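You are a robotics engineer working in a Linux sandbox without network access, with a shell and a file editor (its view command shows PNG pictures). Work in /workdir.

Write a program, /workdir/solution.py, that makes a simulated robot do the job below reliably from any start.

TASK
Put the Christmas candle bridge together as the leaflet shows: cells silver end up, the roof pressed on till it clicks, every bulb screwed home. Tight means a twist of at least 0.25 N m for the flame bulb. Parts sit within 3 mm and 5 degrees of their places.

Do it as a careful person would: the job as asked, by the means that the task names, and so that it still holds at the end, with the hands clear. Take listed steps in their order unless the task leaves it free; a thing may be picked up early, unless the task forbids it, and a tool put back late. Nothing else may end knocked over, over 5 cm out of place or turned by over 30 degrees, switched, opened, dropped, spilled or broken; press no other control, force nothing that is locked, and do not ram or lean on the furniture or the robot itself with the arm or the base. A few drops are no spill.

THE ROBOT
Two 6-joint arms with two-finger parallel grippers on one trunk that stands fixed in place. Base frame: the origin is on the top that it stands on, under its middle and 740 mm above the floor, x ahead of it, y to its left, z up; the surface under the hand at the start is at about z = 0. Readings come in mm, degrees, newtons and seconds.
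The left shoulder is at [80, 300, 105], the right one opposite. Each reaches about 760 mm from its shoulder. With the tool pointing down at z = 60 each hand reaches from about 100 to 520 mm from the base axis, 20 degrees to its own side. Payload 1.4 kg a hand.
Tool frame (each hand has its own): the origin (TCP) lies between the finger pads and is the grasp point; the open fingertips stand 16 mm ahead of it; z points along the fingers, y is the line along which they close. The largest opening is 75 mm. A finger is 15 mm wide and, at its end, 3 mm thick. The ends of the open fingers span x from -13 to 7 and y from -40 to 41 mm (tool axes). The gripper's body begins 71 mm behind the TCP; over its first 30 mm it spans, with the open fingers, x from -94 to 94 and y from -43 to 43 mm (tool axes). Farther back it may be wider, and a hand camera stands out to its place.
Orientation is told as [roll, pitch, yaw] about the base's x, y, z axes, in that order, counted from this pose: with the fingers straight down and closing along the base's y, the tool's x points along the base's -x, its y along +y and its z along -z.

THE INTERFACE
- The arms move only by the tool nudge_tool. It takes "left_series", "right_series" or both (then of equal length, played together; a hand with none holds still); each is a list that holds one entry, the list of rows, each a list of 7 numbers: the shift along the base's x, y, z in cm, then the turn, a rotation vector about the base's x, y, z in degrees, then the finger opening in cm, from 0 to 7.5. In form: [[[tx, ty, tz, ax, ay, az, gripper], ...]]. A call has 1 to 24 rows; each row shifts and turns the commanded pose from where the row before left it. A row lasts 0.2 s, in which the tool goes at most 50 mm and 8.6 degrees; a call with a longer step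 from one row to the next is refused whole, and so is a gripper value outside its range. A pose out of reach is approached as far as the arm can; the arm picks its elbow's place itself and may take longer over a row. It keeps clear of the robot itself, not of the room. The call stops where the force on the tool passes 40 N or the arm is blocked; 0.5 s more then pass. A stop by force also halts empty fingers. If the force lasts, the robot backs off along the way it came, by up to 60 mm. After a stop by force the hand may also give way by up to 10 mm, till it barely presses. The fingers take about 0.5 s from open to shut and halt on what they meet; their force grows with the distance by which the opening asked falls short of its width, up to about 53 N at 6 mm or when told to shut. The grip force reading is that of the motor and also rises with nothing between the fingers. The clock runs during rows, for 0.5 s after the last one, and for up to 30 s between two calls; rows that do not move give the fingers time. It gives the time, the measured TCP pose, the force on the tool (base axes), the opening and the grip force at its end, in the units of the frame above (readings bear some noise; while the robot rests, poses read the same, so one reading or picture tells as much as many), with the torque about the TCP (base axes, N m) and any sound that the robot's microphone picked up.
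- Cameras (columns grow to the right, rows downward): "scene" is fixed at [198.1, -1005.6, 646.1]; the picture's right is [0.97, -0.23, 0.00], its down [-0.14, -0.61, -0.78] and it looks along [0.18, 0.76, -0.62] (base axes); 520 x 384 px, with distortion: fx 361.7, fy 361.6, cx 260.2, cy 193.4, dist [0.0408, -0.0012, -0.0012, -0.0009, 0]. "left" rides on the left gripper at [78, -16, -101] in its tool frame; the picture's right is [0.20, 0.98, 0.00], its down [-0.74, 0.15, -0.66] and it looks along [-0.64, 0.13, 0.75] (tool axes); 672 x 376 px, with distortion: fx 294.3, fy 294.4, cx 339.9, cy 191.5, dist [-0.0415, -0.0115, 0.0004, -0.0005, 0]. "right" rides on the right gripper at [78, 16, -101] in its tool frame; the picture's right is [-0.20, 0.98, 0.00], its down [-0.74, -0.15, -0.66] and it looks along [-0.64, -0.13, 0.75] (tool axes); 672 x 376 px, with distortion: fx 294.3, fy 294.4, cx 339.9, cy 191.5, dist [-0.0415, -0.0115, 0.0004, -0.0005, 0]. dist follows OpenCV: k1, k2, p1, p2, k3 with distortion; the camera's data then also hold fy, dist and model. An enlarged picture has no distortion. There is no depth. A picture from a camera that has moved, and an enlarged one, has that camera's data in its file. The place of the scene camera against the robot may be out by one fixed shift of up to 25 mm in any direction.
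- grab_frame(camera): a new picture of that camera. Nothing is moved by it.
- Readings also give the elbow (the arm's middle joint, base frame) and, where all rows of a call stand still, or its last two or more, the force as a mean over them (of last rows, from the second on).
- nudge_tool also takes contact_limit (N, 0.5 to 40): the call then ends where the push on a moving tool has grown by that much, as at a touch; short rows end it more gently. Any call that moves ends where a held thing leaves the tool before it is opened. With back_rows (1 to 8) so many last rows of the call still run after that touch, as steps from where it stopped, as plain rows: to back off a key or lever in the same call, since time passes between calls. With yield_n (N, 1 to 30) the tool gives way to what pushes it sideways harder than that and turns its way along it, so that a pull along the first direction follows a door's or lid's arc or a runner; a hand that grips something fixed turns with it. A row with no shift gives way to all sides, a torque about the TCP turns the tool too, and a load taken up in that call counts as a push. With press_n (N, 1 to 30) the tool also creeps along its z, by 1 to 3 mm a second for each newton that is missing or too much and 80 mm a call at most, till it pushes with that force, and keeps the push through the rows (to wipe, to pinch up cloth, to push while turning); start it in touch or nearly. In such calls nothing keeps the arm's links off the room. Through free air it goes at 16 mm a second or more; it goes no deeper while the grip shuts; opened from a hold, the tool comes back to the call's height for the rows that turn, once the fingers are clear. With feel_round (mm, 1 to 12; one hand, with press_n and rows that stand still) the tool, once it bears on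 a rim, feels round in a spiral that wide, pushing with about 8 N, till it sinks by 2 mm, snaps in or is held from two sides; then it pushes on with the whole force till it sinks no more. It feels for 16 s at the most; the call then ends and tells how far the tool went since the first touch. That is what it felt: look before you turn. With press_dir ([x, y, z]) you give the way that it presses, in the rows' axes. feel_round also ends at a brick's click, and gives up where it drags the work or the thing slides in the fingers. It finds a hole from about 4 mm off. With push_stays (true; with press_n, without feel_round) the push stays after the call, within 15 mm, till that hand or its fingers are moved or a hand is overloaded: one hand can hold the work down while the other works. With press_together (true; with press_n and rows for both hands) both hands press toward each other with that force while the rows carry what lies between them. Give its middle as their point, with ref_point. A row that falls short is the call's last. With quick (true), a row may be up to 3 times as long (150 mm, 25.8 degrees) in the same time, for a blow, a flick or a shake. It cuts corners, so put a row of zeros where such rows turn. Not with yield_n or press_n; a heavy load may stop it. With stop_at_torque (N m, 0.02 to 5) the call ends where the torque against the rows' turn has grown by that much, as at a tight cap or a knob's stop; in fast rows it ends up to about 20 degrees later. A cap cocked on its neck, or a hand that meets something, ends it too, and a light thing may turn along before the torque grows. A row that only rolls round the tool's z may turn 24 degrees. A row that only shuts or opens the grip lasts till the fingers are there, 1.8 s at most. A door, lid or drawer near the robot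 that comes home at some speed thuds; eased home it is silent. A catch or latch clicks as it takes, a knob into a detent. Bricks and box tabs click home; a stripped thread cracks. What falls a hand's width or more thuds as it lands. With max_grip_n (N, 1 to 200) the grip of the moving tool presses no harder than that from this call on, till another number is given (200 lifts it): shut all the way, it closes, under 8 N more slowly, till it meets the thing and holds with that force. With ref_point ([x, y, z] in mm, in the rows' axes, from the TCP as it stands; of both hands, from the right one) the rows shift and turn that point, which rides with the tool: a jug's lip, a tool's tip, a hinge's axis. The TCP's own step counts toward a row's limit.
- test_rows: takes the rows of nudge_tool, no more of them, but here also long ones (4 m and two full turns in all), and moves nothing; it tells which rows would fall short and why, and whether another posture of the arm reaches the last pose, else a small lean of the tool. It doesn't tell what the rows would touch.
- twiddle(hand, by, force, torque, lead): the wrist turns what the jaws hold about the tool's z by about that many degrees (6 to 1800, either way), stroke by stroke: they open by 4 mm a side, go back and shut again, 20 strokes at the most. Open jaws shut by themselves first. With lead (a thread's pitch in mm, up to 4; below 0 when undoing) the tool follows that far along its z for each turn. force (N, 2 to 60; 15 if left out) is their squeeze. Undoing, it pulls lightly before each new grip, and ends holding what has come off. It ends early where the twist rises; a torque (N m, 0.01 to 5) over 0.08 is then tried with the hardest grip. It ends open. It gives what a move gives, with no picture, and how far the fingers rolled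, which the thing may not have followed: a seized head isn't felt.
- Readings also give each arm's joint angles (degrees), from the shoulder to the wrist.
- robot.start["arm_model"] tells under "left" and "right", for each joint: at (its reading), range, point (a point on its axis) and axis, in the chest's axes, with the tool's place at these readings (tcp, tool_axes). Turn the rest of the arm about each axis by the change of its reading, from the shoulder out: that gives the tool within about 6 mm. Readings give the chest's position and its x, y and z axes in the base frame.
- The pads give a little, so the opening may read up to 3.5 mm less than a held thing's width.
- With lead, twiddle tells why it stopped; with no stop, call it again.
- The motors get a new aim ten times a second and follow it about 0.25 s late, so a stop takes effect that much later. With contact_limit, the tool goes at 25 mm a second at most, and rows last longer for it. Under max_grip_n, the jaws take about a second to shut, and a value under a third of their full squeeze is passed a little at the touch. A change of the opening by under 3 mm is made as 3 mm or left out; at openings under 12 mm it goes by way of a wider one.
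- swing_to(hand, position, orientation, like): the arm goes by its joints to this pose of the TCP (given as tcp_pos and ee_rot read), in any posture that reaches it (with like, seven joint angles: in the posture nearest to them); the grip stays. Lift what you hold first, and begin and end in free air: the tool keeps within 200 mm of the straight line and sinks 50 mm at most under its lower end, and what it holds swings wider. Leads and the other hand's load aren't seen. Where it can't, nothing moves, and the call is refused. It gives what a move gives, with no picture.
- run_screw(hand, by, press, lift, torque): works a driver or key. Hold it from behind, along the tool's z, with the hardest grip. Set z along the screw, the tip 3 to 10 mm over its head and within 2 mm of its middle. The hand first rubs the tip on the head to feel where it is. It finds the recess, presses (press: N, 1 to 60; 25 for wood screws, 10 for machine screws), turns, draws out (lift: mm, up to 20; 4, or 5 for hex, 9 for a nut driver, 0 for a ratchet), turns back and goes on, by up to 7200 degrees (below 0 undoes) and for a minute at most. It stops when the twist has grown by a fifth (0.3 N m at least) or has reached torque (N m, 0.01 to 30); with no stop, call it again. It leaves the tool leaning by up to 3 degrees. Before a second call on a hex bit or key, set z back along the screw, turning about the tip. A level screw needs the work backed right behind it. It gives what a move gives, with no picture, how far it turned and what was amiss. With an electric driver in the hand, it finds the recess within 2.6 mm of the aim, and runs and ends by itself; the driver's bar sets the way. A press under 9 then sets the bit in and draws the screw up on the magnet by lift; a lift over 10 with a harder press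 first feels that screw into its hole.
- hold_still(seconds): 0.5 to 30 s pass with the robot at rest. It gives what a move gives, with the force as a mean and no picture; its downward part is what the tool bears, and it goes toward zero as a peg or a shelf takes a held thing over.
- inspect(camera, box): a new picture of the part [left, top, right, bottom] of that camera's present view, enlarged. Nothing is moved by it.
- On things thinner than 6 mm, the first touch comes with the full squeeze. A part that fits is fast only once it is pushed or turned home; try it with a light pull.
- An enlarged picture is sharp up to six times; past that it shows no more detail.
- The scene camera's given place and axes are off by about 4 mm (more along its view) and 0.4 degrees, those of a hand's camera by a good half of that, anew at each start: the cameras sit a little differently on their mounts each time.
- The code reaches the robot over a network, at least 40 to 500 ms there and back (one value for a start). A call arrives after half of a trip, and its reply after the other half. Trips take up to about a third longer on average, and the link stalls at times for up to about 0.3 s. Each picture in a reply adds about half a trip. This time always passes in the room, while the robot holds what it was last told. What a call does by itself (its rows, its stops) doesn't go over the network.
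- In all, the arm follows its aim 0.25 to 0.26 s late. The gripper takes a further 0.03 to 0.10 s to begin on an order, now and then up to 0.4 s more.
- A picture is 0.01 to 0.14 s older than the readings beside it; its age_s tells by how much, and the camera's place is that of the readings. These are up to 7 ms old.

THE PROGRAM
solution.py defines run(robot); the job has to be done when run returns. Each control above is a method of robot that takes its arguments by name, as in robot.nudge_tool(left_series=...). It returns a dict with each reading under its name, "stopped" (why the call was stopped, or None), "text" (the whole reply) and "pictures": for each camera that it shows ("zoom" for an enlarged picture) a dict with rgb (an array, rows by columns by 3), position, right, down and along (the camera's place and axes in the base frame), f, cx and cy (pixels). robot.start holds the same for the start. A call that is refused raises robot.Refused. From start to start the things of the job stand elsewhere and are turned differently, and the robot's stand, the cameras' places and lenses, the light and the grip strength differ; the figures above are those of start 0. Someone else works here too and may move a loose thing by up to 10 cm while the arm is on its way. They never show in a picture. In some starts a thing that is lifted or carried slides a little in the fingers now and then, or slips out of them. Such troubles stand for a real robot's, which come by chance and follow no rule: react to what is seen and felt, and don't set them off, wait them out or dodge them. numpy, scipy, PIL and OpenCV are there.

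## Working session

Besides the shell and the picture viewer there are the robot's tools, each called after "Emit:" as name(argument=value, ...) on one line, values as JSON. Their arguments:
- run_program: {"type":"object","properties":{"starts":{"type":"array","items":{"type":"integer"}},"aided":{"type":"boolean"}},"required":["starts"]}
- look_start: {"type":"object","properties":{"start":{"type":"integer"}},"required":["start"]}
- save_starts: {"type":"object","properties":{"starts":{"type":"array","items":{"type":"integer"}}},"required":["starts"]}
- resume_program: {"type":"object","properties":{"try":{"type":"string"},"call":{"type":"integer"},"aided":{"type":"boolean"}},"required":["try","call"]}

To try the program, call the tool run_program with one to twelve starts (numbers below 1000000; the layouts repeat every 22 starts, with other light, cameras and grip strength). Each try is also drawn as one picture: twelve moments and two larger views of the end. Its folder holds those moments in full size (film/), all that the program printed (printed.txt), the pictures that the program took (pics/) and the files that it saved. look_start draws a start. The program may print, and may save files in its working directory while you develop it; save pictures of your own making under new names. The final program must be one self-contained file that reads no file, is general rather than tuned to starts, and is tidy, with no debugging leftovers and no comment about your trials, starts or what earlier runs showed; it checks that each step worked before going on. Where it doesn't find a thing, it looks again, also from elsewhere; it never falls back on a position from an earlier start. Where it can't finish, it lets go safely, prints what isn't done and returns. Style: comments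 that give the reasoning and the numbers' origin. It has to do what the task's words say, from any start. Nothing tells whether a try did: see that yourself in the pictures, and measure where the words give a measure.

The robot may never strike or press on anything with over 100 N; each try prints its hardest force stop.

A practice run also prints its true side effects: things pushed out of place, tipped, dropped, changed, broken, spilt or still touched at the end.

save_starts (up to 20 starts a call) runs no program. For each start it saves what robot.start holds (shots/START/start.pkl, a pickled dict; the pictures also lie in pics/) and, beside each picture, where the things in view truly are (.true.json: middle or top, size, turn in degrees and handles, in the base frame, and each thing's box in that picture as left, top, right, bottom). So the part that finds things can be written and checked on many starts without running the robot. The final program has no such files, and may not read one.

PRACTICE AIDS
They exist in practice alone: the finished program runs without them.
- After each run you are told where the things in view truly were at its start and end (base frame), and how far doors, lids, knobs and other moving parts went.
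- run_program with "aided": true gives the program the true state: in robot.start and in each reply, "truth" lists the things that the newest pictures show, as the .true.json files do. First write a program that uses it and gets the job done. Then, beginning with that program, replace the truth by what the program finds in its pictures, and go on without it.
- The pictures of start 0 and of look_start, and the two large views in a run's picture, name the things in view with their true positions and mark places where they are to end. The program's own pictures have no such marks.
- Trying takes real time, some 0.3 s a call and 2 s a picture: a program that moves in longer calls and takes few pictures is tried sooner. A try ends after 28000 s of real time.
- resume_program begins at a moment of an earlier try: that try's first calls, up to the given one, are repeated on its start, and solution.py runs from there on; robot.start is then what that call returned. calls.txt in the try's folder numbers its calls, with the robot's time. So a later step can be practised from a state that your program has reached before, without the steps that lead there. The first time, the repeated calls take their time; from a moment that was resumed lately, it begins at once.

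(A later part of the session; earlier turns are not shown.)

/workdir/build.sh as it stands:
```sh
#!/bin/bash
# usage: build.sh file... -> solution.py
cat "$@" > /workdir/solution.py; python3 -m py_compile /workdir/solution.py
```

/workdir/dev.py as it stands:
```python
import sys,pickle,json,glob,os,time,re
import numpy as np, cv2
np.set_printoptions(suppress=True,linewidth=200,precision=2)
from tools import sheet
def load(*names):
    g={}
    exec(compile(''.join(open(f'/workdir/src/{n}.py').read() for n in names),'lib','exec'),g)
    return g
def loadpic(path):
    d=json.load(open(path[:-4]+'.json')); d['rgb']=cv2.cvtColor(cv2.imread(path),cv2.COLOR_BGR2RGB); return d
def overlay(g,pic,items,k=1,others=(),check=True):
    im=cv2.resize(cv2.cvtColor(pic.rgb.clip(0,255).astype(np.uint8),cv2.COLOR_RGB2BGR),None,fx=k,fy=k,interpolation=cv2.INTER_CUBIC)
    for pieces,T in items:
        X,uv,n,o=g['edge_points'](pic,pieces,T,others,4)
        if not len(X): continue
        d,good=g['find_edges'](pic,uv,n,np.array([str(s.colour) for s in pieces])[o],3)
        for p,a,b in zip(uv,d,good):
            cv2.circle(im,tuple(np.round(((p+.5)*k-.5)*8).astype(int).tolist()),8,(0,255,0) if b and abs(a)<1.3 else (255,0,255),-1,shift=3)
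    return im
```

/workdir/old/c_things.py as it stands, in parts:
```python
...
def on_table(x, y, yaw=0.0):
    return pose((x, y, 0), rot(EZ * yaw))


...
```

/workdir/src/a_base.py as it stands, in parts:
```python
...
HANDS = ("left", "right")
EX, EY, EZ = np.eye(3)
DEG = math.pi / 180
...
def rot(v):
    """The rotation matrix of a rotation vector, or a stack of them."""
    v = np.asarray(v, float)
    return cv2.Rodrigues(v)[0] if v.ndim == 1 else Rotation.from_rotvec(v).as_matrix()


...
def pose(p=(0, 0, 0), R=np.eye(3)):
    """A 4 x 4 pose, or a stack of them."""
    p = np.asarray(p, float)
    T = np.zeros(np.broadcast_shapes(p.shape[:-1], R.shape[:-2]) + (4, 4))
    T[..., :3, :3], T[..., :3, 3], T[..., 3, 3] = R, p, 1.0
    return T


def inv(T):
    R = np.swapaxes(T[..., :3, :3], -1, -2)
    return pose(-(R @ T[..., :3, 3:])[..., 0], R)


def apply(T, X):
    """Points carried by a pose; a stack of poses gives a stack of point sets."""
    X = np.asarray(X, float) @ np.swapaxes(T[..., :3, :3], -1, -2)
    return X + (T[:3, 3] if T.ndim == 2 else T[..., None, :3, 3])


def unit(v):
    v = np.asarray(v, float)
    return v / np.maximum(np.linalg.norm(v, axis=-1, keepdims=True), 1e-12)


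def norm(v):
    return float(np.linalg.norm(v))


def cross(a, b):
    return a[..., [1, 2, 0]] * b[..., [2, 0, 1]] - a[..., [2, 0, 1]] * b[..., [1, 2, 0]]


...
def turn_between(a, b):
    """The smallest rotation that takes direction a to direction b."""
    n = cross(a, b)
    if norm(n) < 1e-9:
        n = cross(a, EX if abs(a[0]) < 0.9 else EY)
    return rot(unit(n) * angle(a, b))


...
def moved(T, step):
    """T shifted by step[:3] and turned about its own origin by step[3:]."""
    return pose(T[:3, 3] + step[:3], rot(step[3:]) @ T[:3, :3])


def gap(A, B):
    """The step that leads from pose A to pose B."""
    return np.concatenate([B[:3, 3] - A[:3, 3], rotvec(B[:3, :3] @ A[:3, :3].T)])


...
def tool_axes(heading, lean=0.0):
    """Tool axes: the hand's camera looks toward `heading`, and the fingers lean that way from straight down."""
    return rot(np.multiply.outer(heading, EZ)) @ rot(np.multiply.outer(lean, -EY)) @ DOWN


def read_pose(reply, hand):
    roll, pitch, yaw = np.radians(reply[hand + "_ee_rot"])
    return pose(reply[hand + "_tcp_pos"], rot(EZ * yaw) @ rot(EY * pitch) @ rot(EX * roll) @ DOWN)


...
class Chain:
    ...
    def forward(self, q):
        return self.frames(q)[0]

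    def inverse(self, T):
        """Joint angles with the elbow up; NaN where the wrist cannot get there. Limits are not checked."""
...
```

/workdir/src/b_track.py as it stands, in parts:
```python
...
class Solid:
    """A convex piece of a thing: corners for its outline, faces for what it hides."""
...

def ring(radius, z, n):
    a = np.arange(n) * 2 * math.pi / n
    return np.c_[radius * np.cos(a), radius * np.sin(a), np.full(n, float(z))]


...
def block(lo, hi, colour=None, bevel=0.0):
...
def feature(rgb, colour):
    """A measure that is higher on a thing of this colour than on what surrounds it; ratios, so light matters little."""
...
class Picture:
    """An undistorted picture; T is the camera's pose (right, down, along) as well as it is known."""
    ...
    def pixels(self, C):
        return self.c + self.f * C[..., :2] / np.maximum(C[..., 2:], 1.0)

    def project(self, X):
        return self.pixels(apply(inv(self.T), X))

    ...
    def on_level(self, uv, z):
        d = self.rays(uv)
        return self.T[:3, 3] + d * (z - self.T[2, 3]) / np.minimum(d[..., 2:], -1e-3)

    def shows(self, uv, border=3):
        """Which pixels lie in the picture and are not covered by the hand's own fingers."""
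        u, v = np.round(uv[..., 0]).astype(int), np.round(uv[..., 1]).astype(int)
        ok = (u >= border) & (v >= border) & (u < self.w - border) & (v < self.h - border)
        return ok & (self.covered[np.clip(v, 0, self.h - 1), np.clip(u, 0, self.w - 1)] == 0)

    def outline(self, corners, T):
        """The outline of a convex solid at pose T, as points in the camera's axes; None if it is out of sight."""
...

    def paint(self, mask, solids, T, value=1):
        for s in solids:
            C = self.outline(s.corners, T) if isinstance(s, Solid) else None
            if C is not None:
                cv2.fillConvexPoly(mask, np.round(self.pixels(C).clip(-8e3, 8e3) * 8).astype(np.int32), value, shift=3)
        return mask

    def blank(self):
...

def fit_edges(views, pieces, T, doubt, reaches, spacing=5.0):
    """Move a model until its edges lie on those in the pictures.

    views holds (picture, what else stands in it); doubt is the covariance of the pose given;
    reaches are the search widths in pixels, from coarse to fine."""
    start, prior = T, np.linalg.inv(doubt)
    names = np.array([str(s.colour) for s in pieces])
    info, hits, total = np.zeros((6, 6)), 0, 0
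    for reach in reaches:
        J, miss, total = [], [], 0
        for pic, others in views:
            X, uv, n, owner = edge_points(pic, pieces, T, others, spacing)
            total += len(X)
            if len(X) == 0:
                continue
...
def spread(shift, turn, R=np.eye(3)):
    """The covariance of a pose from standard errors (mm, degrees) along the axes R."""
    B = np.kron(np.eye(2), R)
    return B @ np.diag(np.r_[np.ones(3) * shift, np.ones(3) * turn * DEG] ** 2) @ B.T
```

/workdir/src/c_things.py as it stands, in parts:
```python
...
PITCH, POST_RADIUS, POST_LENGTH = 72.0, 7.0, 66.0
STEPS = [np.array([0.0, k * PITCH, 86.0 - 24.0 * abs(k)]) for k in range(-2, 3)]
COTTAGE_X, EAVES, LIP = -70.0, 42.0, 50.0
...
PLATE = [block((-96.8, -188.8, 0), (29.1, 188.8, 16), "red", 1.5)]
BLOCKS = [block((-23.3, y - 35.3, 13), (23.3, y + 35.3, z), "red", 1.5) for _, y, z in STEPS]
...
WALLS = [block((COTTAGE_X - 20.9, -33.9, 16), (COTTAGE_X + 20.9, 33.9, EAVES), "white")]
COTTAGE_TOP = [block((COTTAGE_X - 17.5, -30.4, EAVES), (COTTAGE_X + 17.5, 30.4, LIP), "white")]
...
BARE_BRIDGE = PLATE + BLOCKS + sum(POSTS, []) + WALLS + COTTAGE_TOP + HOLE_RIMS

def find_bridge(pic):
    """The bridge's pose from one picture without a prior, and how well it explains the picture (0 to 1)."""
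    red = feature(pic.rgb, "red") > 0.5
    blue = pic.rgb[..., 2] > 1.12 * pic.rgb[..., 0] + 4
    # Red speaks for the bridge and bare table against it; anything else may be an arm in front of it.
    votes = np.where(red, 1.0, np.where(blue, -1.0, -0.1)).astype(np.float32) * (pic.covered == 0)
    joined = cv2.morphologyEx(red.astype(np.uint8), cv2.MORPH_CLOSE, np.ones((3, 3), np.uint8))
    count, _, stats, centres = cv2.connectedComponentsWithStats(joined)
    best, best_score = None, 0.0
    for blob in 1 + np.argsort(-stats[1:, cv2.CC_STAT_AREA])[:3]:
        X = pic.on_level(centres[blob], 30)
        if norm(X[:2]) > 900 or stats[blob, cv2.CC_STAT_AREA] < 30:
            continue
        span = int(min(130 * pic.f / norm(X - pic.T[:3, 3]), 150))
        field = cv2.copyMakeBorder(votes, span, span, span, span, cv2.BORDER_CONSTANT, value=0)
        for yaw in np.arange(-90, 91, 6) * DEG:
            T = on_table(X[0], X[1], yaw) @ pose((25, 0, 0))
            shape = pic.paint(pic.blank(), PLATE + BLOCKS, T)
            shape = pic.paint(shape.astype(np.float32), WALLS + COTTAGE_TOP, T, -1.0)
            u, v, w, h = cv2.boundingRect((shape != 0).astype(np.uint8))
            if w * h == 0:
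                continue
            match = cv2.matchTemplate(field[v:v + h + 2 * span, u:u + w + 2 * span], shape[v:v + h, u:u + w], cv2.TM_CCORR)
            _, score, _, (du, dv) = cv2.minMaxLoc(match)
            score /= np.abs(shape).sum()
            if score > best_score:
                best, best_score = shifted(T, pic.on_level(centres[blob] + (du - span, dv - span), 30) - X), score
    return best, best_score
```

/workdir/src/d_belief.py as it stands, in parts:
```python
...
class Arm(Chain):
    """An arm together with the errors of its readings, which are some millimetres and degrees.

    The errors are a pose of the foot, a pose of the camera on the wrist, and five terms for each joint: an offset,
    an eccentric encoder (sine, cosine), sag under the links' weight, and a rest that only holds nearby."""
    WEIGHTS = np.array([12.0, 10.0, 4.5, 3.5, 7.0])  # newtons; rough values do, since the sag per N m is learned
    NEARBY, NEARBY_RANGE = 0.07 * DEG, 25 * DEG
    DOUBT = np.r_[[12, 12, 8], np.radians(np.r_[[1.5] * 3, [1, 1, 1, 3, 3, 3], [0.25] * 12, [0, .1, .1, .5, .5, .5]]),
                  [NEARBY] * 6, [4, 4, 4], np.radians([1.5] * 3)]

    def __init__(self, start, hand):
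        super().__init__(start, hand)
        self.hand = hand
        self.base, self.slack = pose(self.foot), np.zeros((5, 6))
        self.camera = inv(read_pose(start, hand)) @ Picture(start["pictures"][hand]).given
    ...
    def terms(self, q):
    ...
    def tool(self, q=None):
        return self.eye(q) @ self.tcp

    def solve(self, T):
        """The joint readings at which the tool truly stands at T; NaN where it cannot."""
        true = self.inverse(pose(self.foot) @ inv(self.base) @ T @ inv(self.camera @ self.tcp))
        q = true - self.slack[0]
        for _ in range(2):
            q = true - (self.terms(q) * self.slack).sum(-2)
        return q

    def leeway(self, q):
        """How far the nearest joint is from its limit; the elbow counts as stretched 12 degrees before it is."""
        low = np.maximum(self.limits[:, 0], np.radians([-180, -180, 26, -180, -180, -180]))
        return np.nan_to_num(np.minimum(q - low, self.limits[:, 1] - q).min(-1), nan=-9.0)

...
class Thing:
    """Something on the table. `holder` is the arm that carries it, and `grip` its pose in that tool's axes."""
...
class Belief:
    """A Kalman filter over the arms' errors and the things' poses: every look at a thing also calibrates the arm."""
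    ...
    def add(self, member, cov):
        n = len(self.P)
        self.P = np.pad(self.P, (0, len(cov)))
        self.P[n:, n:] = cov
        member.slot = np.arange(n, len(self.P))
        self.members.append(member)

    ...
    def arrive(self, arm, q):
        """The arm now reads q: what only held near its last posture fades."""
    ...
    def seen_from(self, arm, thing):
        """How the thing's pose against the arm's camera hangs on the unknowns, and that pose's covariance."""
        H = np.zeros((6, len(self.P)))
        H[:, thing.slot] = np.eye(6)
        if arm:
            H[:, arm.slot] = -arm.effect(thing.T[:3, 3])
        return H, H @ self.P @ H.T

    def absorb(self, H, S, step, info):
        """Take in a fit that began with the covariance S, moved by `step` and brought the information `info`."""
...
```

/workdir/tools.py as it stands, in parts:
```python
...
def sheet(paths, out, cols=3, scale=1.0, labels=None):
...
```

```bash
cd /workdir
python3 - <<'EOF'
t=open('/workdir/src/d_belief.py').read()
t=t.replace("NEARBY, NEARBY_RANGE = 0.07 * DEG, 25 * DEG","NEARBY, NEARBY_RANGE = 0.08 * DEG, 10 * DEG")
open('/workdir/src/d_belief.py','w').write(t)
EOF
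cat > src/e_room.py <<'EOF'


# ---------------------------------------------------------------- keeping clear

def balls_between(a, b, radius, count):
    return np.c_[np.linspace(a, b, count), np.full(count, radius)]


def hand_balls(sign, opening):
    """The gripper as balls (x, y, z, radius) in the tool's axes; small and close at the tips, where room is tight."""
    balls = []
    for z, count in ((14.5, 3), (8, 3), (1, 4), (-6, 5), (-13, 5), (-22, 4), (-33, 4), (-45, 3), (-60, 4)):
        near, far, _, thick = (np.interp(-z, -FINGER[:, 0], FINGER[:, k]) for k in range(1, 5))
        r = thick / 2
        for y in (opening / 2 + r, -opening / 2 - r):
            balls.append(balls_between((near - r, y, z), (far + r, y, z), r, count))
    for x in (-78, -48, -18, 2):
        balls.append(balls_between((x, -30, -86), (x, 30, -86), 17, 4))
    balls.append(balls_between((-44, 0, -112), (-44, 0, -166), 42, 3))
    balls.append(balls_between((10, 8 * sign, -116), (56, 16 * sign, -116), 20, 3))
    balls.append(balls_between((80, 8 * sign, -104), (80, 24 * sign, -104), 19, 2))
    balls.append(balls_between((88, 8 * sign, -116), (88, 24 * sign, -116), 19, 2))
    return np.vstack(balls)


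def arm_balls(points, axes):
    """Upper arm, forearm and wrist as balls; the forearm leaves the elbow 60 mm to one side."""
    _, shoulder, elbow, wrist, centre, _ = np.moveaxis(points, -2, 0)
    along, across = unit(wrist - elbow), cross(unit(wrist - elbow), axes[..., 2, :])
    bend = elbow + 14.3 * along + 58.3 * across
    spans = ((shoulder, elbow, (0.5, 0.67, 0.83, 1)), (bend, wrist, (0, 0.17, 0.33, 0.5, 0.67, 0.83, 1)), (wrist, centre, (0.5,)))
    X = np.stack([a + s * (b - a) for a, b, shares in spans for s in shares], -2)
    return X, np.full(X.shape[-2], 44.0)


class Room:
    """What one arm has to keep clear of: the table's top, and upright prisms with rounded edges (T, half sizes, radius)."""

    def __init__(self, arm, prisms):
        self.arm, self.prisms = arm, []
        for T, half, radius in prisms:
            extent = np.abs(T[:3, :3]) @ (half + (radius, radius, 0))
            self.prisms.append((inv(T), half, radius, T[:3, 3] - extent, T[:3, 3] + extent))

    def distance(self, X, radii, far=30.0, table=True):
        """How far each ball is from the nearest obstacle, counted up to `far`."""
        shape, radii = X.shape[:-1], np.broadcast_to(radii, X.shape[:-1]).ravel()
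        X = X.reshape(-1, 3)
        best = np.minimum(X[:, 2] - radii, far) if table else np.full(len(X), far)
        low, high = X.T - radii - far, X.T + radii + far
        all_low, all_high = low.min(1), high.max(1)
        for M, half, radius, lo, hi in self.prisms:
            if (all_low > hi).any() or (all_high < lo).any():
                continue
            near = np.flatnonzero((low[2] < hi[2]) & (low[0] < hi[0]) & (high[0] > lo[0]) & (low[1] < hi[1]) & (high[1] > lo[1]))
            out = np.abs(apply(M, X[near])) - half
            side, end = np.hypot(np.maximum(out[:, 0], 0), np.maximum(out[:, 1], 0)) - radius, out[:, 2]
            d = np.hypot(np.maximum(side, 0), np.maximum(end, 0)) + np.minimum(np.maximum(side, end), 0)
            best[near] = np.minimum(best[near], d - radii[near])
        return best.reshape(shape)

    def clearance(self, Q, balls):
        """For each posture, the least room round the arm and the balls that ride with its tool.

        What is far from the fingertips is less exactly known and modelled, so it is counted up to 5 mm larger."""
        eye, points, axes = self.arm.links(Q)
        X = apply(eye @ self.arm.tcp, balls[:, :3])
        radii = balls[:, 3] + np.clip((-balls[:, 2] - 20) / 15, 0, 5)
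        links, thick = arm_balls(points, axes)
        room = self.distance(np.concatenate([X, links], -2), np.r_[radii, thick]).min(-1)
        own = np.linalg.norm(X[..., ::4, None, :] - links[..., None, :4, :], axis=-1) - radii[::4, None] - thick[:4]
        return np.minimum(room, own.min((-1, -2)))


LEVERS = np.array([450.0, 450, 350, 260, 210, 130])  # about how far the hand's outermost part goes for a radian


def length(dq):
    return np.linalg.norm(dq * LEVERS, axis=-1)


def find_route(room, start, goal, balls, rng, margin=14.0):
    """Corners of a free way in joint space, or None. Two trees grow toward each other, then corners are cut."""
    ends = np.array([start, goal])
    tight = np.minimum(room.clearance(ends, balls), margin) - 1

    def free_share(a, b):
        count = int(length(b - a) / 9) + 2
        Q = np.linspace(a, b, count)
        need = np.minimum((tight + 0.08 * length(Q[:, None] - ends)).min(1), margin)
        hit = np.flatnonzero(room.clearance(Q, balls) < need)
        return 1.0 if len(hit) == 0 else max(hit[0] - 2, 0) / count

    def grow(tree, toward, most):
        k = int(np.argmin(length(np.array([q for q, _ in tree]) - toward)))
        a = tree[k][0]
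        b = a + (toward - a) * min(1.0, most / max(length(toward - a), 1e-6))
        share = free_share(a, b)
        if share > 0:
            tree.append((a + share * (b - a), k))
        return share

    def branch(tree):
        k, way = len(tree) - 1, []
        while k is not None:
            way.append(tree[k][0])
            k = tree[k][1]
        return way

    if free_share(start, goal) == 1:
        return [start, goal]
    trees, limits = ([(start, None)], [(goal, None)]), room.arm.limits + np.radians([4, -4])
    for turn in range(700):
        mine, other = trees[turn % 2], trees[1 - turn % 2]
        # Samples lie between the ends, with the arm drawn back and up, and spread wider as the search goes on.
        sample = start + rng.random(6) * (goal - start) - rng.random() * np.radians([0, 30, 10, 0, 0, 0])
        sample = np.clip(sample + rng.normal(size=6) * (0.15 + turn / 400), *limits.T)
        if grow(mine, sample, 250) > 0 and grow(other, mine[-1][0], 9e3) == 1:
            break
    else:
        return None
    way = branch(trees[0])[::-1] + branch(trees[1])[1:]
    for _ in range(25):
        i, j = np.sort(rng.choice(len(way) - 1, 2))
        a, b = (way[k] + rng.random() * (way[k + 1] - way[k]) for k in (i, j))
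        if i < j and free_share(a, b) == 1:
            way = way[:i + 1] + [a, b] + way[j + 1:]
    corners, i = [start], 0
    while i < len(way) - 1:
        i = next(j for j in range(len(way) - 1, i, -1) if j == i + 1 or free_share(way[i], way[j]) == 1)
        corners.append(way[i])
    return corners
EOF
cat > src/f_move.py <<'EOF'


# ---------------------------------------------------------------- moving an arm

class Trouble(Exception):
    """A step did not work; the job looks at where things are now and goes on from there."""


class Hand(Arm):
    """An arm that moves. Its angles q are those of the links: the motors' readings with the gears' play taken out."""
    # Both measured by stepping each joint to and fro: a motor stays this far behind its aim, and a link behind its motor.
    STICK = np.radians([0.1, 0.2, 0.05, 0.55, 0.5, 0.5])
    PLAY = np.radians([0.13, 0.13, 0.13, 0.09, 0.09, 0.1])

    def __init__(self, robot, hand, belief):
        super().__init__(robot.start, hand)
        self.robot, self.belief, self.reply = robot, belief, robot.start
        belief.add(self, np.diag(self.DOUBT ** 2))
        self.aim, self.motors, self.flank = read_pose(robot.start, hand), self.q, np.zeros(6)
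        self.opening, self.load = self.reading("finger_gap"), None

    def reading(self, name):
        return np.array(self.reply[f"{self.hand}_{name}"], float)

    def play(self, q, flank):
        """A link lags the way its motor last went, unless its weight holds it against one flank."""
        return self.PLAY * np.clip(self.terms(q)[3] / 0.15 - flank, -1, 1)

    def send(self, aims, still=2, **options):
        """Play one row for each aim, then rows at rest. Returns why the arm stopped, or None."""
        steps = [gap(A, B) for A, B in zip([self.aim] + aims, aims)] + [np.zeros(6)] * still
        rows = [[*(s[:3] / 10), *np.degrees(s[3:]), float(self.opening) / 10] for s in steps]
        for i in range(0, len(rows), 24):
            self.reply = self.robot.nudge_tool(**{self.hand + "_series": [rows[i:i + 24]]}, **options)
            self.note(aims[i:i + 24])
            if self.reply["stopped"]:
                return self.reply["stopped"]
        return None

    def note(self, aims):
        now = read_pose(self.reply, self.hand)
        motors = self.inverse(now)
        if self.reply["stopped"]:
            aims, self.aim = [], now
        way = [motors]
        if aims:
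            self.aim = aims[-1]
            way = self.inverse(np.array(aims))
            way = way + (motors - way[-1]) * np.linspace(0, 1, len(way) + 1)[1:, None]
        for q in way:
            self.flank = np.clip(self.flank + (q - self.motors) / self.PLAY, -1, 1)
            self.motors = q
        self.belief.arrive(self, motors + self.play(motors, self.flank))

    def aims_for(self, Q, keep_lag=False):
        """The poses to command so that the links pass through Q: each joint is led by what friction and play take."""
        lag = self.inverse(self.aim) - self.motors
        lead = np.clip(lag / self.STICK, -1, 1)
        extra, flank, last, aims = (lag - lead * self.STICK) * keep_lag, self.flank, self.q, []
        for q in Q:
            lead = np.clip(lead + (q - last) / (0.03 * DEG), -1, 1)
            flank = np.clip(flank + (q - last) / (0.03 * DEG), -1, 1)
            aims.append(self.forward(q - self.play(q, flank) + lead * self.STICK + extra))
            last = q
        return aims

    def follow(self, Q, speed=45.0, still=2, keep_lag=False, **options):
        """Go along the postures Q at `speed` mm a row at most, easing in and out of the corners."""
        way = np.vstack([self.q, Q])
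        way = way[np.r_[True, length(np.diff(way, axis=0)) > 1e-6]]
        if len(way) < 2:
            return None
        at = np.r_[0, np.cumsum(length(np.diff(way, axis=0)))]
        heads = unit(np.diff(way, axis=0) * LEVERS)
        corners = at[np.r_[True, (heads[1:] * heads[:-1]).sum(1) < 0.94, True]]
        fine = np.linspace(0, at[-1], int(at[-1] / 4) + 3)
        T = self.forward(np.array([np.interp(fine, at, x) for x in way.T]).T)
        shift = np.linalg.norm(np.diff(T[:, :3, 3], axis=0), axis=1)
        turn = np.linalg.norm(np.diff(T[:, :3, :3], axis=0), axis=(1, 2)) / math.sqrt(2)
        eased = np.sqrt(15 ** 2 + 50 * np.abs(fine[1:, None] - corners).min(1))
        # A row may be 50 mm and 8.6 degrees; the rest is left for the lead against friction.
        rows = np.r_[0, np.cumsum(np.max([shift / min(speed, 42), turn / (6.5 * DEG), np.diff(fine) / eased], 0))]
        marks = np.interp(np.linspace(0, rows[-1], math.ceil(rows[-1]) + 1)[1:], rows, fine)
        aims = self.aims_for(np.array([np.interp(marks, at, x) for x in way.T]).T, keep_lag)
        return self.send(in_short_steps(self.aim, aims), still, **options)

    def line(self, start, goal, step=6.0):
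        """The postures along a straight way of the tool, without its beginning."""
        move = gap(start, goal)
        count = math.ceil(max(norm(move[:3]) / step, norm(move[3:]) / (3 * DEG), 1))
        return self.solve(np.array([moved(start, move * s) for s in np.arange(1, count + 1) / count]))

    def settle(self, goal, within=0.5, point=(0, 0, 0), tries=4):
        """Correct until that point of the tool is where the goal puts it; every move is off by about 0.4 mm anew."""
        for _ in range(tries):
            if norm(apply(goal, point) - apply(self.tool(), point)) < within:
                return True
            if self.follow(self.solve(goal)[None], keep_lag=True):
                break
        return norm(apply(goal, point) - apply(self.tool(), point)) < within

    def set_opening(self, opening, force=200, rows=3):
        self.opening = opening
        self.send([], rows, max_grip_n=force)

    def balls(self, opening=None):
        """The hand and its load as balls in the tool's axes."""
        balls = hand_balls(self.sign, self.reading("finger_gap") if opening is None else opening)
        return balls if self.load is None else np.vstack([balls, self.load.kind.balls_at(self.load.grip)])

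    def prisms(self):
        """This arm as an obstacle to the other."""
        _, points, axes = self.links(self.q)
        links = [(pose(c), np.array([0, 0, 44.0]), 44.0) for c in arm_balls(points, axes)[0]]
        return links + [(self.tool() @ T, half, r) for T, half, r in (slab((-94, -62, -200), (100, 62, -50)),
                                                                       slab((-60, -50, -50), (30, 50, 30)))]


def in_short_steps(start, aims):
    """The same aims, with more put between wherever a step would be too long for one row."""
    short = []
    for aim in aims:
        step = gap(start, aim)
        count = int(max(norm(step[:3]) / 49, norm(step[3:]) / (8.4 * DEG))) + 1
        short += [moved(start, step * k / count) for k in range(1, count)] + [aim]
        start = aim
    return short
EOF
./py - <<'EOF'
from dev import *
ims=[]
for s in (0,3,8,9,14,17):
    p=loadpic(f'shots/{s}/pics/'+[f for f in sorted(os.listdir(f'shots/{s}/pics')) if f.endswith('scene.png')][0]); print(s,p['position']); ims.append(cv2.cvtColor(p['rgb'],cv2.COLOR_RGB2BGR))
sheet(ims,'tmp/a.png',3)
EOF
```

```text
0 [198.1, -1005.6, 646.1]
3 [-371.7, -545.7, 1157.5]
8 [-546.6, -1692.2, 1501.0]
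9 [-211.9, -1259.9, 1554.7]
14 [-141.0, -756.1, 774.6]
17 [-472.4, -754.7, 697.6]
```

View /workdir/tmp/a.png

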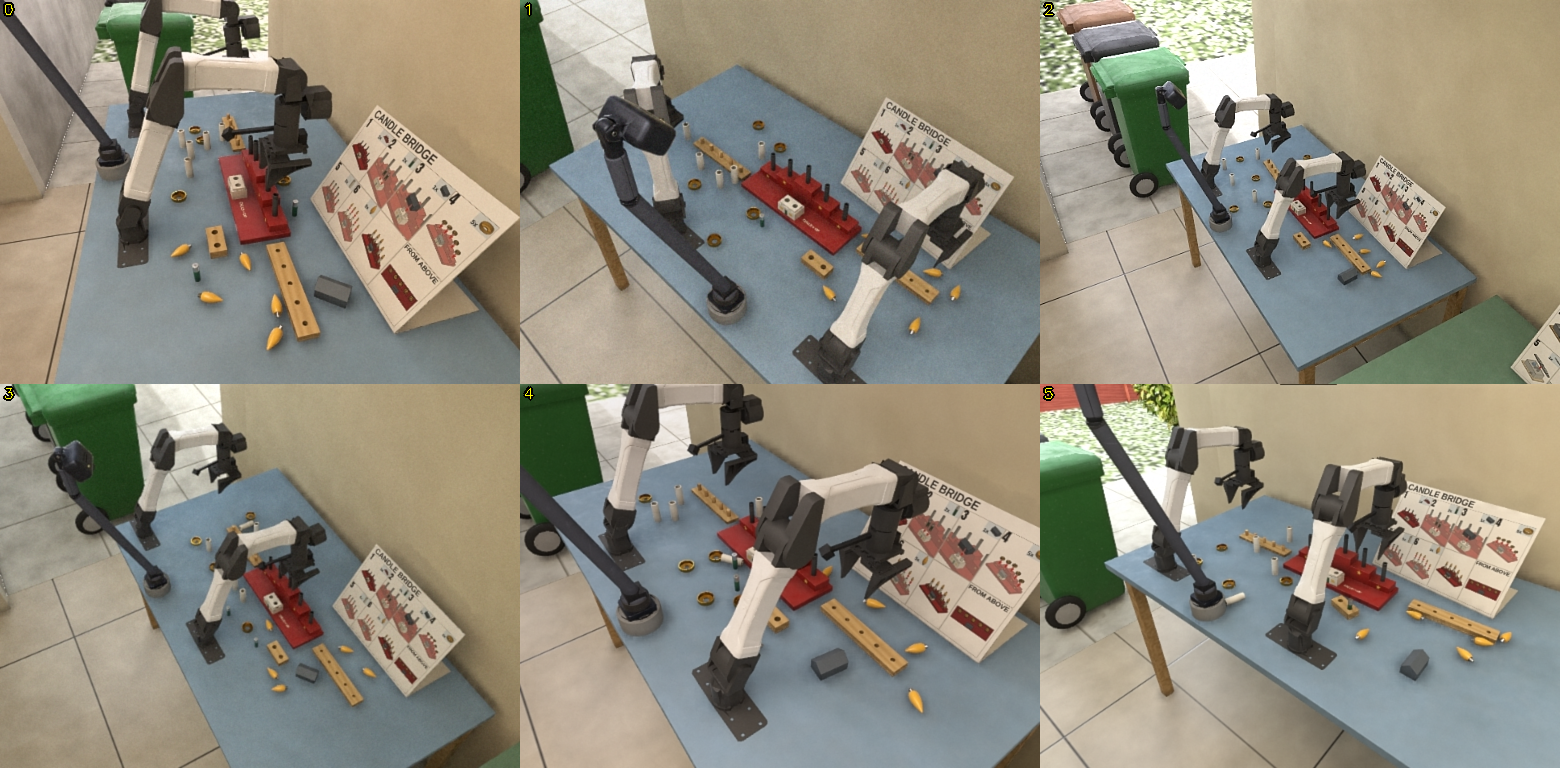

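```bash
cd /workdir && python3 - <<'EOF'
t=open('src/b_track.py').read()
t=t.replace('''def fit_edges(views, pieces, T, doubt, reaches, spacing=5.0):''','''def fit_edges(views, pieces, T, doubt, reaches, spacing=5.0, begin=None):''').replace("    start, prior = T, np.linalg.inv(doubt)\n","    start, prior, T = T, np.linalg.inv(doubt), T if begin is None else begin\n")
t=t.replace('''    def paint(self, mask, solids, T, value=1):
        for s in solids:
            C = self.outline(s.corners, T) if isinstance(s, Solid) else None
            if C is not None:
                cv2.fillConvexPoly(mask, np.round(self.pixels(C).clip(-8e3, 8e3) * 8).astype(np.int32), value, shift=3)
        return mask
''','''    def paint(self, mask, solids, T, value=1, margin=0):
        for s in solids:
            C = self.outline(s.corners, T) if isinstance(s, Solid) else None
            if C is not None:
                uv = self.pixels(C).clip(-8e3, 8e3) + margin
                cv2.fillConvexPoly(mask, np.round(uv * 8).astype(np.int32), value, shift=3)
        return mask
''')
t=t.replace('''def ring(radius, z, n):''','''def slab(lo, hi):
    """A box to keep clear of: its pose, half sizes and the radius of its upright edges."""
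    lo, hi = np.array(lo, float), np.array(hi, float)
    return pose((lo + hi) / 2), (hi - lo) / 2 - (2, 2, 0), 2.0


def rod(radius, a, b):
    a, b = np.array(a, float), np.array(b, float)
    return pose((a + b) / 2, turn_between(EZ, b - a)), EZ * norm(b - a) / 2, radius


def ring(radius, z, n):''')
open('src/b_track.py','w').write(t)
t=open('src/e_room.py').read()
t=t.replace('''(wrist, centre, (0.5,)))
''','''(wrist, centre, (0.5,)),
             (centre, centre + 45 * cross(unit(centre - wrist), axes[..., 3, :]), (1,)))
''')
open('src/e_room.py','w').write(t)
t=open('src/c_things.py').read()
i=t.index('def find_bridge')
t=t[:i]+'''# A finger's sections: z, the x of its two edges, and the y of its two faces counted from the pad.
FINGER = np.array([(16.0, 6.5, -6.6, 0, 2.7), (-12.5, 7.3, -25.8, 0, 6.5), (-54.0, 7.4, -58.6, 0, 23.6), (-70.0, 8.4, -72.0, 0, 24.0)])


def fingers(opening):
    pieces = []
    for side in (-1, 1):
        cuts = [[(x, side * (opening / 2 + y), z) for x in (near, far) for y in (inner, outer)]
                for z, near, far, inner, outer in FINGER]
        pieces += [Solid(cuts[0] + cuts[1], "dark"), Solid(cuts[1] + cuts[2] + cuts[3], "dark")]
    return pieces


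CARRIAGE = [block((-94, -46, -100), (16, 46, -66))]


class Kind:
    """A kind of thing: the pieces it shows in pictures, and the prisms it takes up."""

    def __init__(self, name, pieces, prisms):
        self.name, self.pieces, self.prisms = name, pieces, prisms


BRIDGE = Kind("bridge", BARE_BRIDGE, [slab((-97, -189, 0), (29, 189, 16)), slab((COTTAGE_X - 21, -34, 0), (COTTAGE_X + 21, 34, LIP))]
              + [slab((-23.3, y - 35.3, 0), (23.3, y + 35.3, z)) for _, y, z in STEPS]
              + [rod(POST_RADIUS, s, s + EZ * POST_LENGTH) for s in STEPS])


'''+t[i:]
open('src/c_things.py','w').write(t)
EOF
cat > tmp/close.py <<'EOF'

import pickle
def slide(pic, thing, S, span):
    red = feature(pic.rgb, "red") > 0.5
    blue = pic.rgb[..., 2] > 1.12 * pic.rgb[..., 0] + 4
    votes = np.where(red, 1.0, np.where(blue, -1.0, -0.1)).astype(np.float32) * (pic.covered == 0)
    shape = np.zeros((pic.h + 2 * span, pic.w + 2 * span), np.float32)
    pic.paint(shape, PLATE + BLOCKS, thing.T, 1.0, span); pic.paint(shape, WALLS + COTTAGE_TOP, thing.T, -1.0, span)
    m = cv2.matchTemplate(shape, votes, cv2.TM_CCORR); _, sc, _, (u, v) = cv2.minMaxLoc(m)
    d = np.array([span - u, span - v], float)
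    J = np.array([(pic.project(moved(thing.T, e)[:3, 3]) - pic.project(thing.T[:3, 3])) / e.sum() for e in np.eye(6) * 1e-3]).T
    return moved(thing.T, S @ J.T @ np.linalg.solve(J @ S @ J.T + np.eye(2), d))
def run(robot):
    B=Belief(); hands={h:Hand(robot,h,B) for h in HANDS}; log=[]; rng=np.random.default_rng(0)
    TR={(t['name'],tuple(t['centre'])):t for t in pickle.load(open('/workdir/runs/008_start6/log.pkl','rb'))['truth']}
    br=Thing(BRIDGE,on_table(408.9,-38.5)); B.add(br,spread((3,3,.01),(.001,.001,1)))
    def room(a):
        pr=[(br.T@T,h,r) for T,h,r in BRIDGE.prisms+[slab((85,-540,0),(350,-40,275)),slab((360,-900,0),(500,900,900)),slab((-60,200,0),(10,500,45)),slab((-50,-500,0),(30,-200,22)),slab((-190,-230,0),(-110,-120,25))]]
        pr+=[rod(24,(*t['centre'][:2],0),(*t['centre'][:2],2*t['centre'][2])) for t in TR.values()]
        pr+=[rod(55,(0,0,0),(0,0,110)),rod(30,(0,0,60),(-250,0,500))]+[rod(48,(60,y,0),(60,y,140)) for y in(-300,300)]
        pr+=[p for o in hands.values() if o is not a for p in o.prisms()]
        return Room(a,pr)
    def go(a,q):
        R=find_route(room(a),a.q,q,a.balls(),rng)
        if R is None: print('no route'); return False
        s=a.follow(np.array(R[1:]),still=3)
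        if s: print(s)
        return True
    def look(a,tag,zoom=None,track=True):
        d=robot.grab_frame(camera=a.hand)['pictures'][a.hand]; pic=Picture(d); pic.T=a.eye()
        pic.paint(pic.covered,fingers(a.reading('finger_gap'))+CARRIAGE,a.tool()); pic.covered=cv2.dilate(pic.covered,np.ones((13,13),np.uint8))
        H,S=B.seen_from(a,br); wide=np.trace(S[:3,:3])>25; fit=None
        if track and pic.shows(pic.project(apply(br.T,STEPS))).sum()>=2:
            fit=fit_edges([(pic,[])],BARE_BRIDGE,br.T,S,(14,9,5,3,2) if wide else (6,3,2),begin=slide(pic,br,S,70) if wide else None)
            if fit.share>.45: B.absorb(H,S,gap(br.T,fit.T),fit.info)
        e=dict(hand=a.hand,tag=tag,pic=d,q=a.q,eye=a.eye(),br=br.T,share=fit and fit.share,r={k:v for k,v in a.reply.items() if k!='pictures'},zoom=[])
        pic.T=a.eye()
        for X,size in zoom or []:
            u,v=pic.project(X); w=np.clip(size*pic.f/norm(X-pic.T[:3,3]),56,330); hh=w*376/672; u=np.clip(u,w+1,671-w); v=np.clip(v,hh+1,375-hh)
            e['zoom'].append(robot.inspect(camera=a.hand,box=[int(u-w),int(v-hh),int(u+w),int(v+hh)])['pictures']['zoom'])
        log.append(e)
    for a in hands.values():
        T=a.forward(a.q); out=rot(EZ*a.sign*a.q[0])
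        a.send([pose(T[:3,3]+[0,0,12*i],rot(out@-EY*3.2*i*DEG)@T[:3,:3]) for i in range(1,11)])
    PARK=np.radians([-70,-35,108,78,90,0])
    def views(a,X,dist,n,size,tag):
        hd=rng.uniform(-np.pi,np.pi,1500); ln=np.radians(rng.uniform(-35,40,1500)); R=tool_axes(hd,ln)
        T=pose(X-R@(np.array([78,16*a.sign,-101])+dist*unit([-0.42,-0.1*a.sign,0.9])),R); Q=a.solve(T); ok=a.leeway(Q)>4*DEG; Q,R=Q[ok],R[ok]
        ok=room(a).clearance(Q,a.balls())>10; Q,R=Q[ok],R[ok]; D=R@unit([-.42,0,.9])
        if not len(Q): print('none',tag); return
        used=[]
        for k in range(n):
            i=np.argmin(D[:,2]) if k==0 else np.argmin(np.max([D@u for u in used],0)); used.append(D[i])
            if go(a,Q[i]): look(a,tag,[(X,size)])
    for h in ('right','left'):
        a=hands[h]; o=hands['left' if h=='right' else 'right']; go(o,PARK)
        for Q in ([35,-15,92,84,62,90],[20,-15,92,84,62,80],[5,-15,92,84,70,60],[30,-22,90,84,80,30],[35,-22,90,76,90,0],[45,-35,108,78,108,-45],[65,-15,92,84,118,-90]):
            if go(a,np.radians(Q)): look(a,'cal')
        names={'right':[('flame bulb',(265,-462)),('green cell',(201,-58))],'left':[('drip dish',(213,450)),('candle sleeve',(209,-15)),('drip dish',(173,58))]}[h]
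        for n,xy in names:
            t=[t for t in TR.values() if t['name']==n and tuple(t['centre'][:2])==xy][0]; views(a,np.array(t['centre']),190,4,60,n)
        if h=='right':
            for n,X,d,s in (('roof',(175,-275,20),220,80),('cellholder',(255,-210,12),220,90),('bulbstrip',(400,-385,10),300,200),('cottage',(339,-38,45),200,70),('post',(409,-182,100),190,50)): views(a,np.array(X,float),d,4,s,n)
        else: views(a,np.array([385,310,20.]),300,4,200,'pegstrip')
        go(a,np.radians([-75,0,85,80,90,0]) if h=='right' else np.radians([-20,-10,95,84,90,0]))
        for op in (75,42,21,14,0):
            a.set_opening(op,rows=6); look(a,'gap',[(apply(a.tool(),(-12,0,-12)),95 if op>50 else 70)],False)
        a.set_opening(75)
    a,o=hands['right'],hands['left']
    go(o,np.radians([45,0,75,70,90,0]))
    for Q in ([45,-40,110,55,60,90],[70,-40,110,30,85,0],[10,-20,100,60,30,100]):
        if go(a,np.radians(Q)): look(a,'other'); log[-1]['oq']=o.q
    pickle.dump(dict(log=log,start=robot.start,truth=TR,arms={h:{k:getattr(a,k) for k in('base','slack','camera','tcp')} for h,a in hands.items()}),open('log.pkl','wb'))
    print([(l['tag'][:4],round(l['share'],2)) for l in log if l['share'] is not None])
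EOF
./build.sh src/{a_base,b_track,c_things,d_belief,e_room,f_move}.py tmp/close.py; ./py - <<'EOF'
from dev import *
D=pickle.load(open('runs/008_start6/log.pkl','rb'))
print({(t['name'],tuple(t['centre'])):t['size'] for t in D['truth']})
EOF
```

```text
{('drip dish', (213.0, 450.0, 6.0)): [42.0, 40.0, 12.0], ('candle sleeve', (221.0, 396.0, 31.0)): [22.0, 22.0, 62.0], ('drip dish', (173.0, 58.0, 6.0)): [42.0, 40.0, 12.0], ('candle sleeve', (465.0, 291.0, 31.0)): [22.0, 22.0, 62.0], ('drip dish', (539.0, 110.0, 6.0)): [42.0, 40.0, 12.0], ('candle sleeve', (476.0, 207.0, 31.0)): [22.0, 22.0, 62.0], ('drip dish', (318.0, 248.0, 6.0)): [42.0, 40.0, 12.0], ('candle sleeve', (209.0, -15.0, 31.0)): [22.0, 22.0, 62.0], ('drip dish', (213.0, 188.0, 6.0)): [42.0, 40.0, 12.0], ('candle sleeve', (217.0, 302.0, 31.0)): [22.0, 22.0, 62.0], ('green cell', (201.0, -58.0, 25.0)): [14.0, 14.0, 50.0], ('green cell', (465.0, -294.0, 25.0)): [14.0, 14.0, 50.0], ('flame bulb', (356.0, -568.0, 10.0)): [21.0, 21.0, 54.0], ('flame bulb', (265.0, -462.0, 10.0)): [21.0, 21.0, 54.0], ('flame bulb', (461.0, -529.0, 10.0)): [21.0, 21.0, 54.0], ('flame bulb', (347.0, -416.0, 10.0)): [21.0, 21.0, 54.0]}
```

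```bash
cd /workdir && ./py - <<'EOF'
from dev import *
g=load('a_base','b_track')
def at(f,u,v,z): p=g['Picture'](loadpic(f'runs/008_start6/pics/{f}.png')); return p.on_level(np.array([u,v])/0.8,z)
print('roof',at('019_right',663-538,1055-903,25),'cellh',at('019_right',662-538,1003-903,20),'strip',at('019_right',792-538,968-903,15),'peg',at('015_left',778-538,725-602,12), 'cell(201,-58)',at('008_right',767-538,375-301,50),'sleeve 465,291',at('015_left',832-538,730-602,62))
EOF
```

```text
roof [ 193.56 -301.04   25.  ] cellh [ 263.67 -274.39   20.  ] strip [ 393.6  -424.78   15.  ] peg [384.93 308.98  12.  ] cell(201,-58) [221.98 -46.23  50.  ] sleeve 465,291 [462.63 297.84  62.  ]
```

```bash
cd /workdir && sed -i "s/slab((-190,-230,0),(-110,-120,25))/slab((-270,-320,0),(-120,-180,45))/; s/('roof',(175,-275,20),220,80),('cellholder',(255,-210,12),220,90),('bulbstrip',(400,-385,10),300,200)/('roof',(182,-303,20),220,90),('cellholder',(252,-276,12),220,100),('bulbstrip',(388,-425,10),300,200)/" tmp/close.py && ./build.sh src/{a_base,b_track,c_things,d_belief,e_room,f_move}.py tmp/close.py
```

```text
(no output)
```

Emit:
run_program(starts=[6])

```text
start 6: the program crashed; ended at 0 s after 1 calls; force stops 0; side effects: none; picture: runs/010_start6/film.png
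truly, at the start (base frame, mm): drip dish middle [213.0, 450.0, 6.0], turned -1.0 degrees; candle sleeve middle [221.0, 396.0, 31.0], turned -154.0 degrees; drip dish middle [173.0, 58.0, 6.0], turned -112.0 degrees; candle sleeve middle [465.0, 291.0, 31.0], turned 160.0 degrees; drip dish middle [539.0, 110.0, 6.0], turned -63.0 degrees; candle sleeve middle [476.0, 207.0, 31.0], turned 107.0 degrees; drip dish middle [318.0, 248.0, 6.0], turned 131.0 degrees; candle sleeve middle [209.0, -15.0, 31.0], turned -143.0 degrees; drip dish middle [213.0, 188.0, 6.0], turned 73.0 degrees; candle sleeve middle [217.0, 302.0, 31.0], turned -135.0 degrees; green cell middle [201.0, -58.0, 25.0], turned 17.0 degrees; green cell middle [465.0, -294.0, 25.0], turned 86.0 degrees; flame bulb middle [356.0, -568.0, 10.0], turned -88.0 degrees; flame bulb middle [265.0, -462.0, 10.0], turned -151.0 degrees; flame bulb middle [461.0, -529.0, 10.0], turned 30.0 degrees; flame bulb middle [347.0, -416.0, 10.0], turned -125.0 degrees
truly, at the end (base frame, mm): drip dish middle [213.0, 450.0, 6.0], turned -1.0 degrees; candle sleeve middle [221.0, 396.0, 31.0], turned -154.0 degrees; drip dish middle [173.0, 58.0, 6.0], turned -112.0 degrees; candle sleeve middle [465.0, 291.0, 31.0], turned 160.0 degrees; drip dish middle [539.0, 110.0, 6.0], turned -63.0 degrees; candle sleeve middle [476.0, 207.0, 31.0], turned 107.0 degrees; drip dish middle [318.0, 248.0, 6.0], turned 131.0 degrees; candle sleeve middle [209.0, -15.0, 31.0], turned -143.0 degrees; drip dish middle [213.0, 188.0, 6.0], turned 73.0 degrees; candle sleeve middle [217.0, 302.0, 31.0], turned -135.0 degrees; green cell middle [201.0, -58.0, 25.0], turned 17.0 degrees; green cell middle [465.0, -294.0, 25.0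], turned 86.0 degrees; flame bulb middle [356.0, -568.0, 10.0], turned -88.0 degrees; flame bulb middle [265.0, -462.0, 10.0], turned -151.0 degrees; flame bulb middle [461.0, -529.0, 10.0], turned 30.0 degrees; flame bulb middle [347.0, -416.0, 10.0], turned -125.0 degrees
Traceback (most recent call last):
  File "solution.py", line 984, in run
    a.send([pose(T[:3,3]+[0,0,12*i],rot(out@-EY*3.2*i*DEG)@T[:3,:3]) for i in range(1,11)])
    ~~~~~~^^^^^^^^^^^^^^^^^^^^^^^^^^^^^^^^^^^^^^^^^^^^^^^^^^^^^^^^^^^^^^^^^^^^^^^^^^^^^^^^^
  File "solution.py", line 847, in send
    self.reply = self.robot.nudge_tool(**{self.hand + "_series": [rows[i:i + 24]]}, **options)
                 ~~~~~~~~~~~~~~~~~~~~~^^^^^^^^^^^^^^^^^^^^^^^^^^^^^^^^^^^^^^^^^^^^^^^^^^^^^^^^
Refused: 7.51 is not a number from 0 to 7.5
```

```bash
cd /workdir && sed -i 's/self.opening, self.load = self.reading("finger_gap"), None/self.opening, self.load = 75.0, None/' src/f_move.py && ./build.sh src/{a_base,b_track,c_things,d_belief,e_room,f_move}.py tmp/close.py && cat > tmp/dry.py <<'EOF'
# dry run of solution.py against a kinematic dummy that returns stale pictures: catches plain coding errors
from dev import *
import runpy,copy
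from scipy.spatial.transform import Rotation
g=load('a_base')
class Dummy:
    class Refused(Exception): pass
    def __init__(s,n):
        s.start=pickle.load(open(f'/workdir/shots/{n}/start.pkl','rb')); s.r={k:v for k,v in s.start.items() if k!='pictures'}; s.T={h:g['read_pose'](s.start,h) for h in g['HANDS']}; s.n=0
    def nudge_tool(s,**k):
        s.n+=1; s.r=dict(s.r)
        for h in g['HANDS']:
            for row in k.get(h+'_series',[[]])[0]:
                assert np.isfinite(row).all() and np.linalg.norm(row[:3])<=5 and np.linalg.norm(row[3:6])<=8.6 and 0<=row[6]<=7.5,row
                s.T[h]=g['moved'](s.T[h],np.r_[np.array(row[:3])*10,np.radians(row[3:6])]); s.r[h+'_finger_gap']=row[6]*10
            s.r[h+'_tcp_pos']=s.T[h][:3,3].tolist(); s.r[h+'_ee_rot']=Rotation.from_matrix(s.T[h][:3,:3]@g['DOWN']).as_euler('xyz',degrees=True).tolist()
        return s.r
    def grab_frame(s,camera): return dict(pictures={camera:{**s.start['pictures'][camera],'rgb':s.start['pictures'][camera]['rgb']*0}})
    def inspect(s,camera,box): return dict(pictures={'zoom':s.start['pictures'][camera]})
if __name__=='__main__':
    os.makedirs('/tmp/dry',exist_ok=True); os.chdir('/tmp/dry'); R=Dummy(int(sys.argv[1])); t=time.time(); runpy.run_path('/workdir/solution.py')['run'](R); print(R.n,'calls',time.time()-t)
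EOF
./py tmp/dry.py 6
```

```text
[('cal', 0.0), ('cal', 0.0), ('cal', 0.0), ('cal', 0.0), ('cal', 0.0), ('cal', 0.0), ('cal', 0.0), ('gree', 0.0), ('gree', 0.0), ('cell', 0.0), ('cell', 0.0), ('cott', 0.0), ('cott', 0.0), ('cott', 0.0), ('cott', 0.0), ('post', 0.0), ('post', 0.0), ('post', 0.0), ('cal', 0.0), ('cal', 0.0), ('cal', 0.0), ('cal', 0.0), ('cal', 0.0), ('cal', 0.0), ('drip', 0.0), ('cand', 0.0), ('cand', 0.0), ('cand', 0.0), ('drip', 0.0), ('othe', 0.0), ('othe', 0.0)]
100 calls 2.9081497192382812
```

Emit:
run_program(starts=[6])

```text
start 6: the program ran to its end; ended at 437 s after 226 calls; force stops 0; side effects: none; picture: runs/011_start6/film.png
truly, at the start (base frame, mm): drip dish middle [213.0, 450.0, 6.0], turned -1.0 degrees; candle sleeve middle [221.0, 396.0, 31.0], turned -154.0 degrees; drip dish middle [173.0, 58.0, 6.0], turned -112.0 degrees; candle sleeve middle [465.0, 291.0, 31.0], turned 160.0 degrees; drip dish middle [539.0, 110.0, 6.0], turned -63.0 degrees; candle sleeve middle [476.0, 207.0, 31.0], turned 107.0 degrees; drip dish middle [318.0, 248.0, 6.0], turned 131.0 degrees; candle sleeve middle [209.0, -15.0, 31.0], turned -143.0 degrees; drip dish middle [213.0, 188.0, 6.0], turned 73.0 degrees; candle sleeve middle [217.0, 302.0, 31.0], turned -135.0 degrees; green cell middle [201.0, -58.0, 25.0], turned 17.0 degrees; green cell middle [465.0, -294.0, 25.0], turned 86.0 degrees; flame bulb middle [356.0, -568.0, 10.0], turned -88.0 degrees; flame bulb middle [265.0, -462.0, 10.0], turned -151.0 degrees; flame bulb middle [461.0, -529.0, 10.0], turned 30.0 degrees; flame bulb middle [347.0, -416.0, 10.0], turned -125.0 degrees
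truly, at the end (base frame, mm): drip dish middle [213.0, 450.0, 6.0], turned -1.0 degrees; candle sleeve middle [221.0, 396.0, 31.0], turned -154.0 degrees; drip dish middle [173.0, 58.0, 6.0], turned -112.0 degrees; candle sleeve middle [465.0, 291.0, 31.0], turned 160.0 degrees; drip dish middle [539.0, 110.0, 6.0], turned -63.0 degrees; candle sleeve middle [476.0, 207.0, 31.0], turned 107.0 degrees; drip dish middle [318.0, 248.0, 6.0], turned 131.0 degrees; candle sleeve middle [209.0, -15.0, 31.0], turned -143.0 degrees; drip dish middle [213.0, 188.0, 6.0], turned 73.0 degrees; candle sleeve middle [217.0, 302.0, 31.0], turned -135.0 degrees; green cell middle [201.0, -58.0, 25.0], turned 17.0 degrees; green cell middle [465.0, -294.0, 25.0], turned 86.0 degrees; flame bulb middle [356.0, -568.0, 10.0], turned -88.0 degrees; flame bulb middle [265.0, -462.0, 10.0], turned -151.0 degrees; flame bulb middle [461.0, -529.0, 10.0], turned 30.0 degrees; flame bulb middle [347.0, -416.0, 10.0], turned -125.0 degrees
[('cal', 0.98), ('cal', 0.97), ('cal', 1.0), ('cal', 0.97), ('cal', 0.94), ('cal', 0.93), ('cal', 0.98), ('gree', 0.8), ('gree', 0.75), ('cell', 0.81), ('cell', 0.89), ('bulb', 0.85), ('cott', 0.85), ('cott', 0.87), ('cott', 0.93), ('cott', 0.84), ('post', 0.84), ('post', 1.0), ('post', 0.78), ('cal', 0.98), ('cal', 0.98), ('cal', 0.93), ('cal', 0.91), ('cal', 0.89), ('cal', 0.98), ('drip', 0.87), ('cand', 0.8), ('cand', 0.86), ('drip', 0.83), ('pegs', 0.91), ('othe', 0.96), ('othe', 0.98)]
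```

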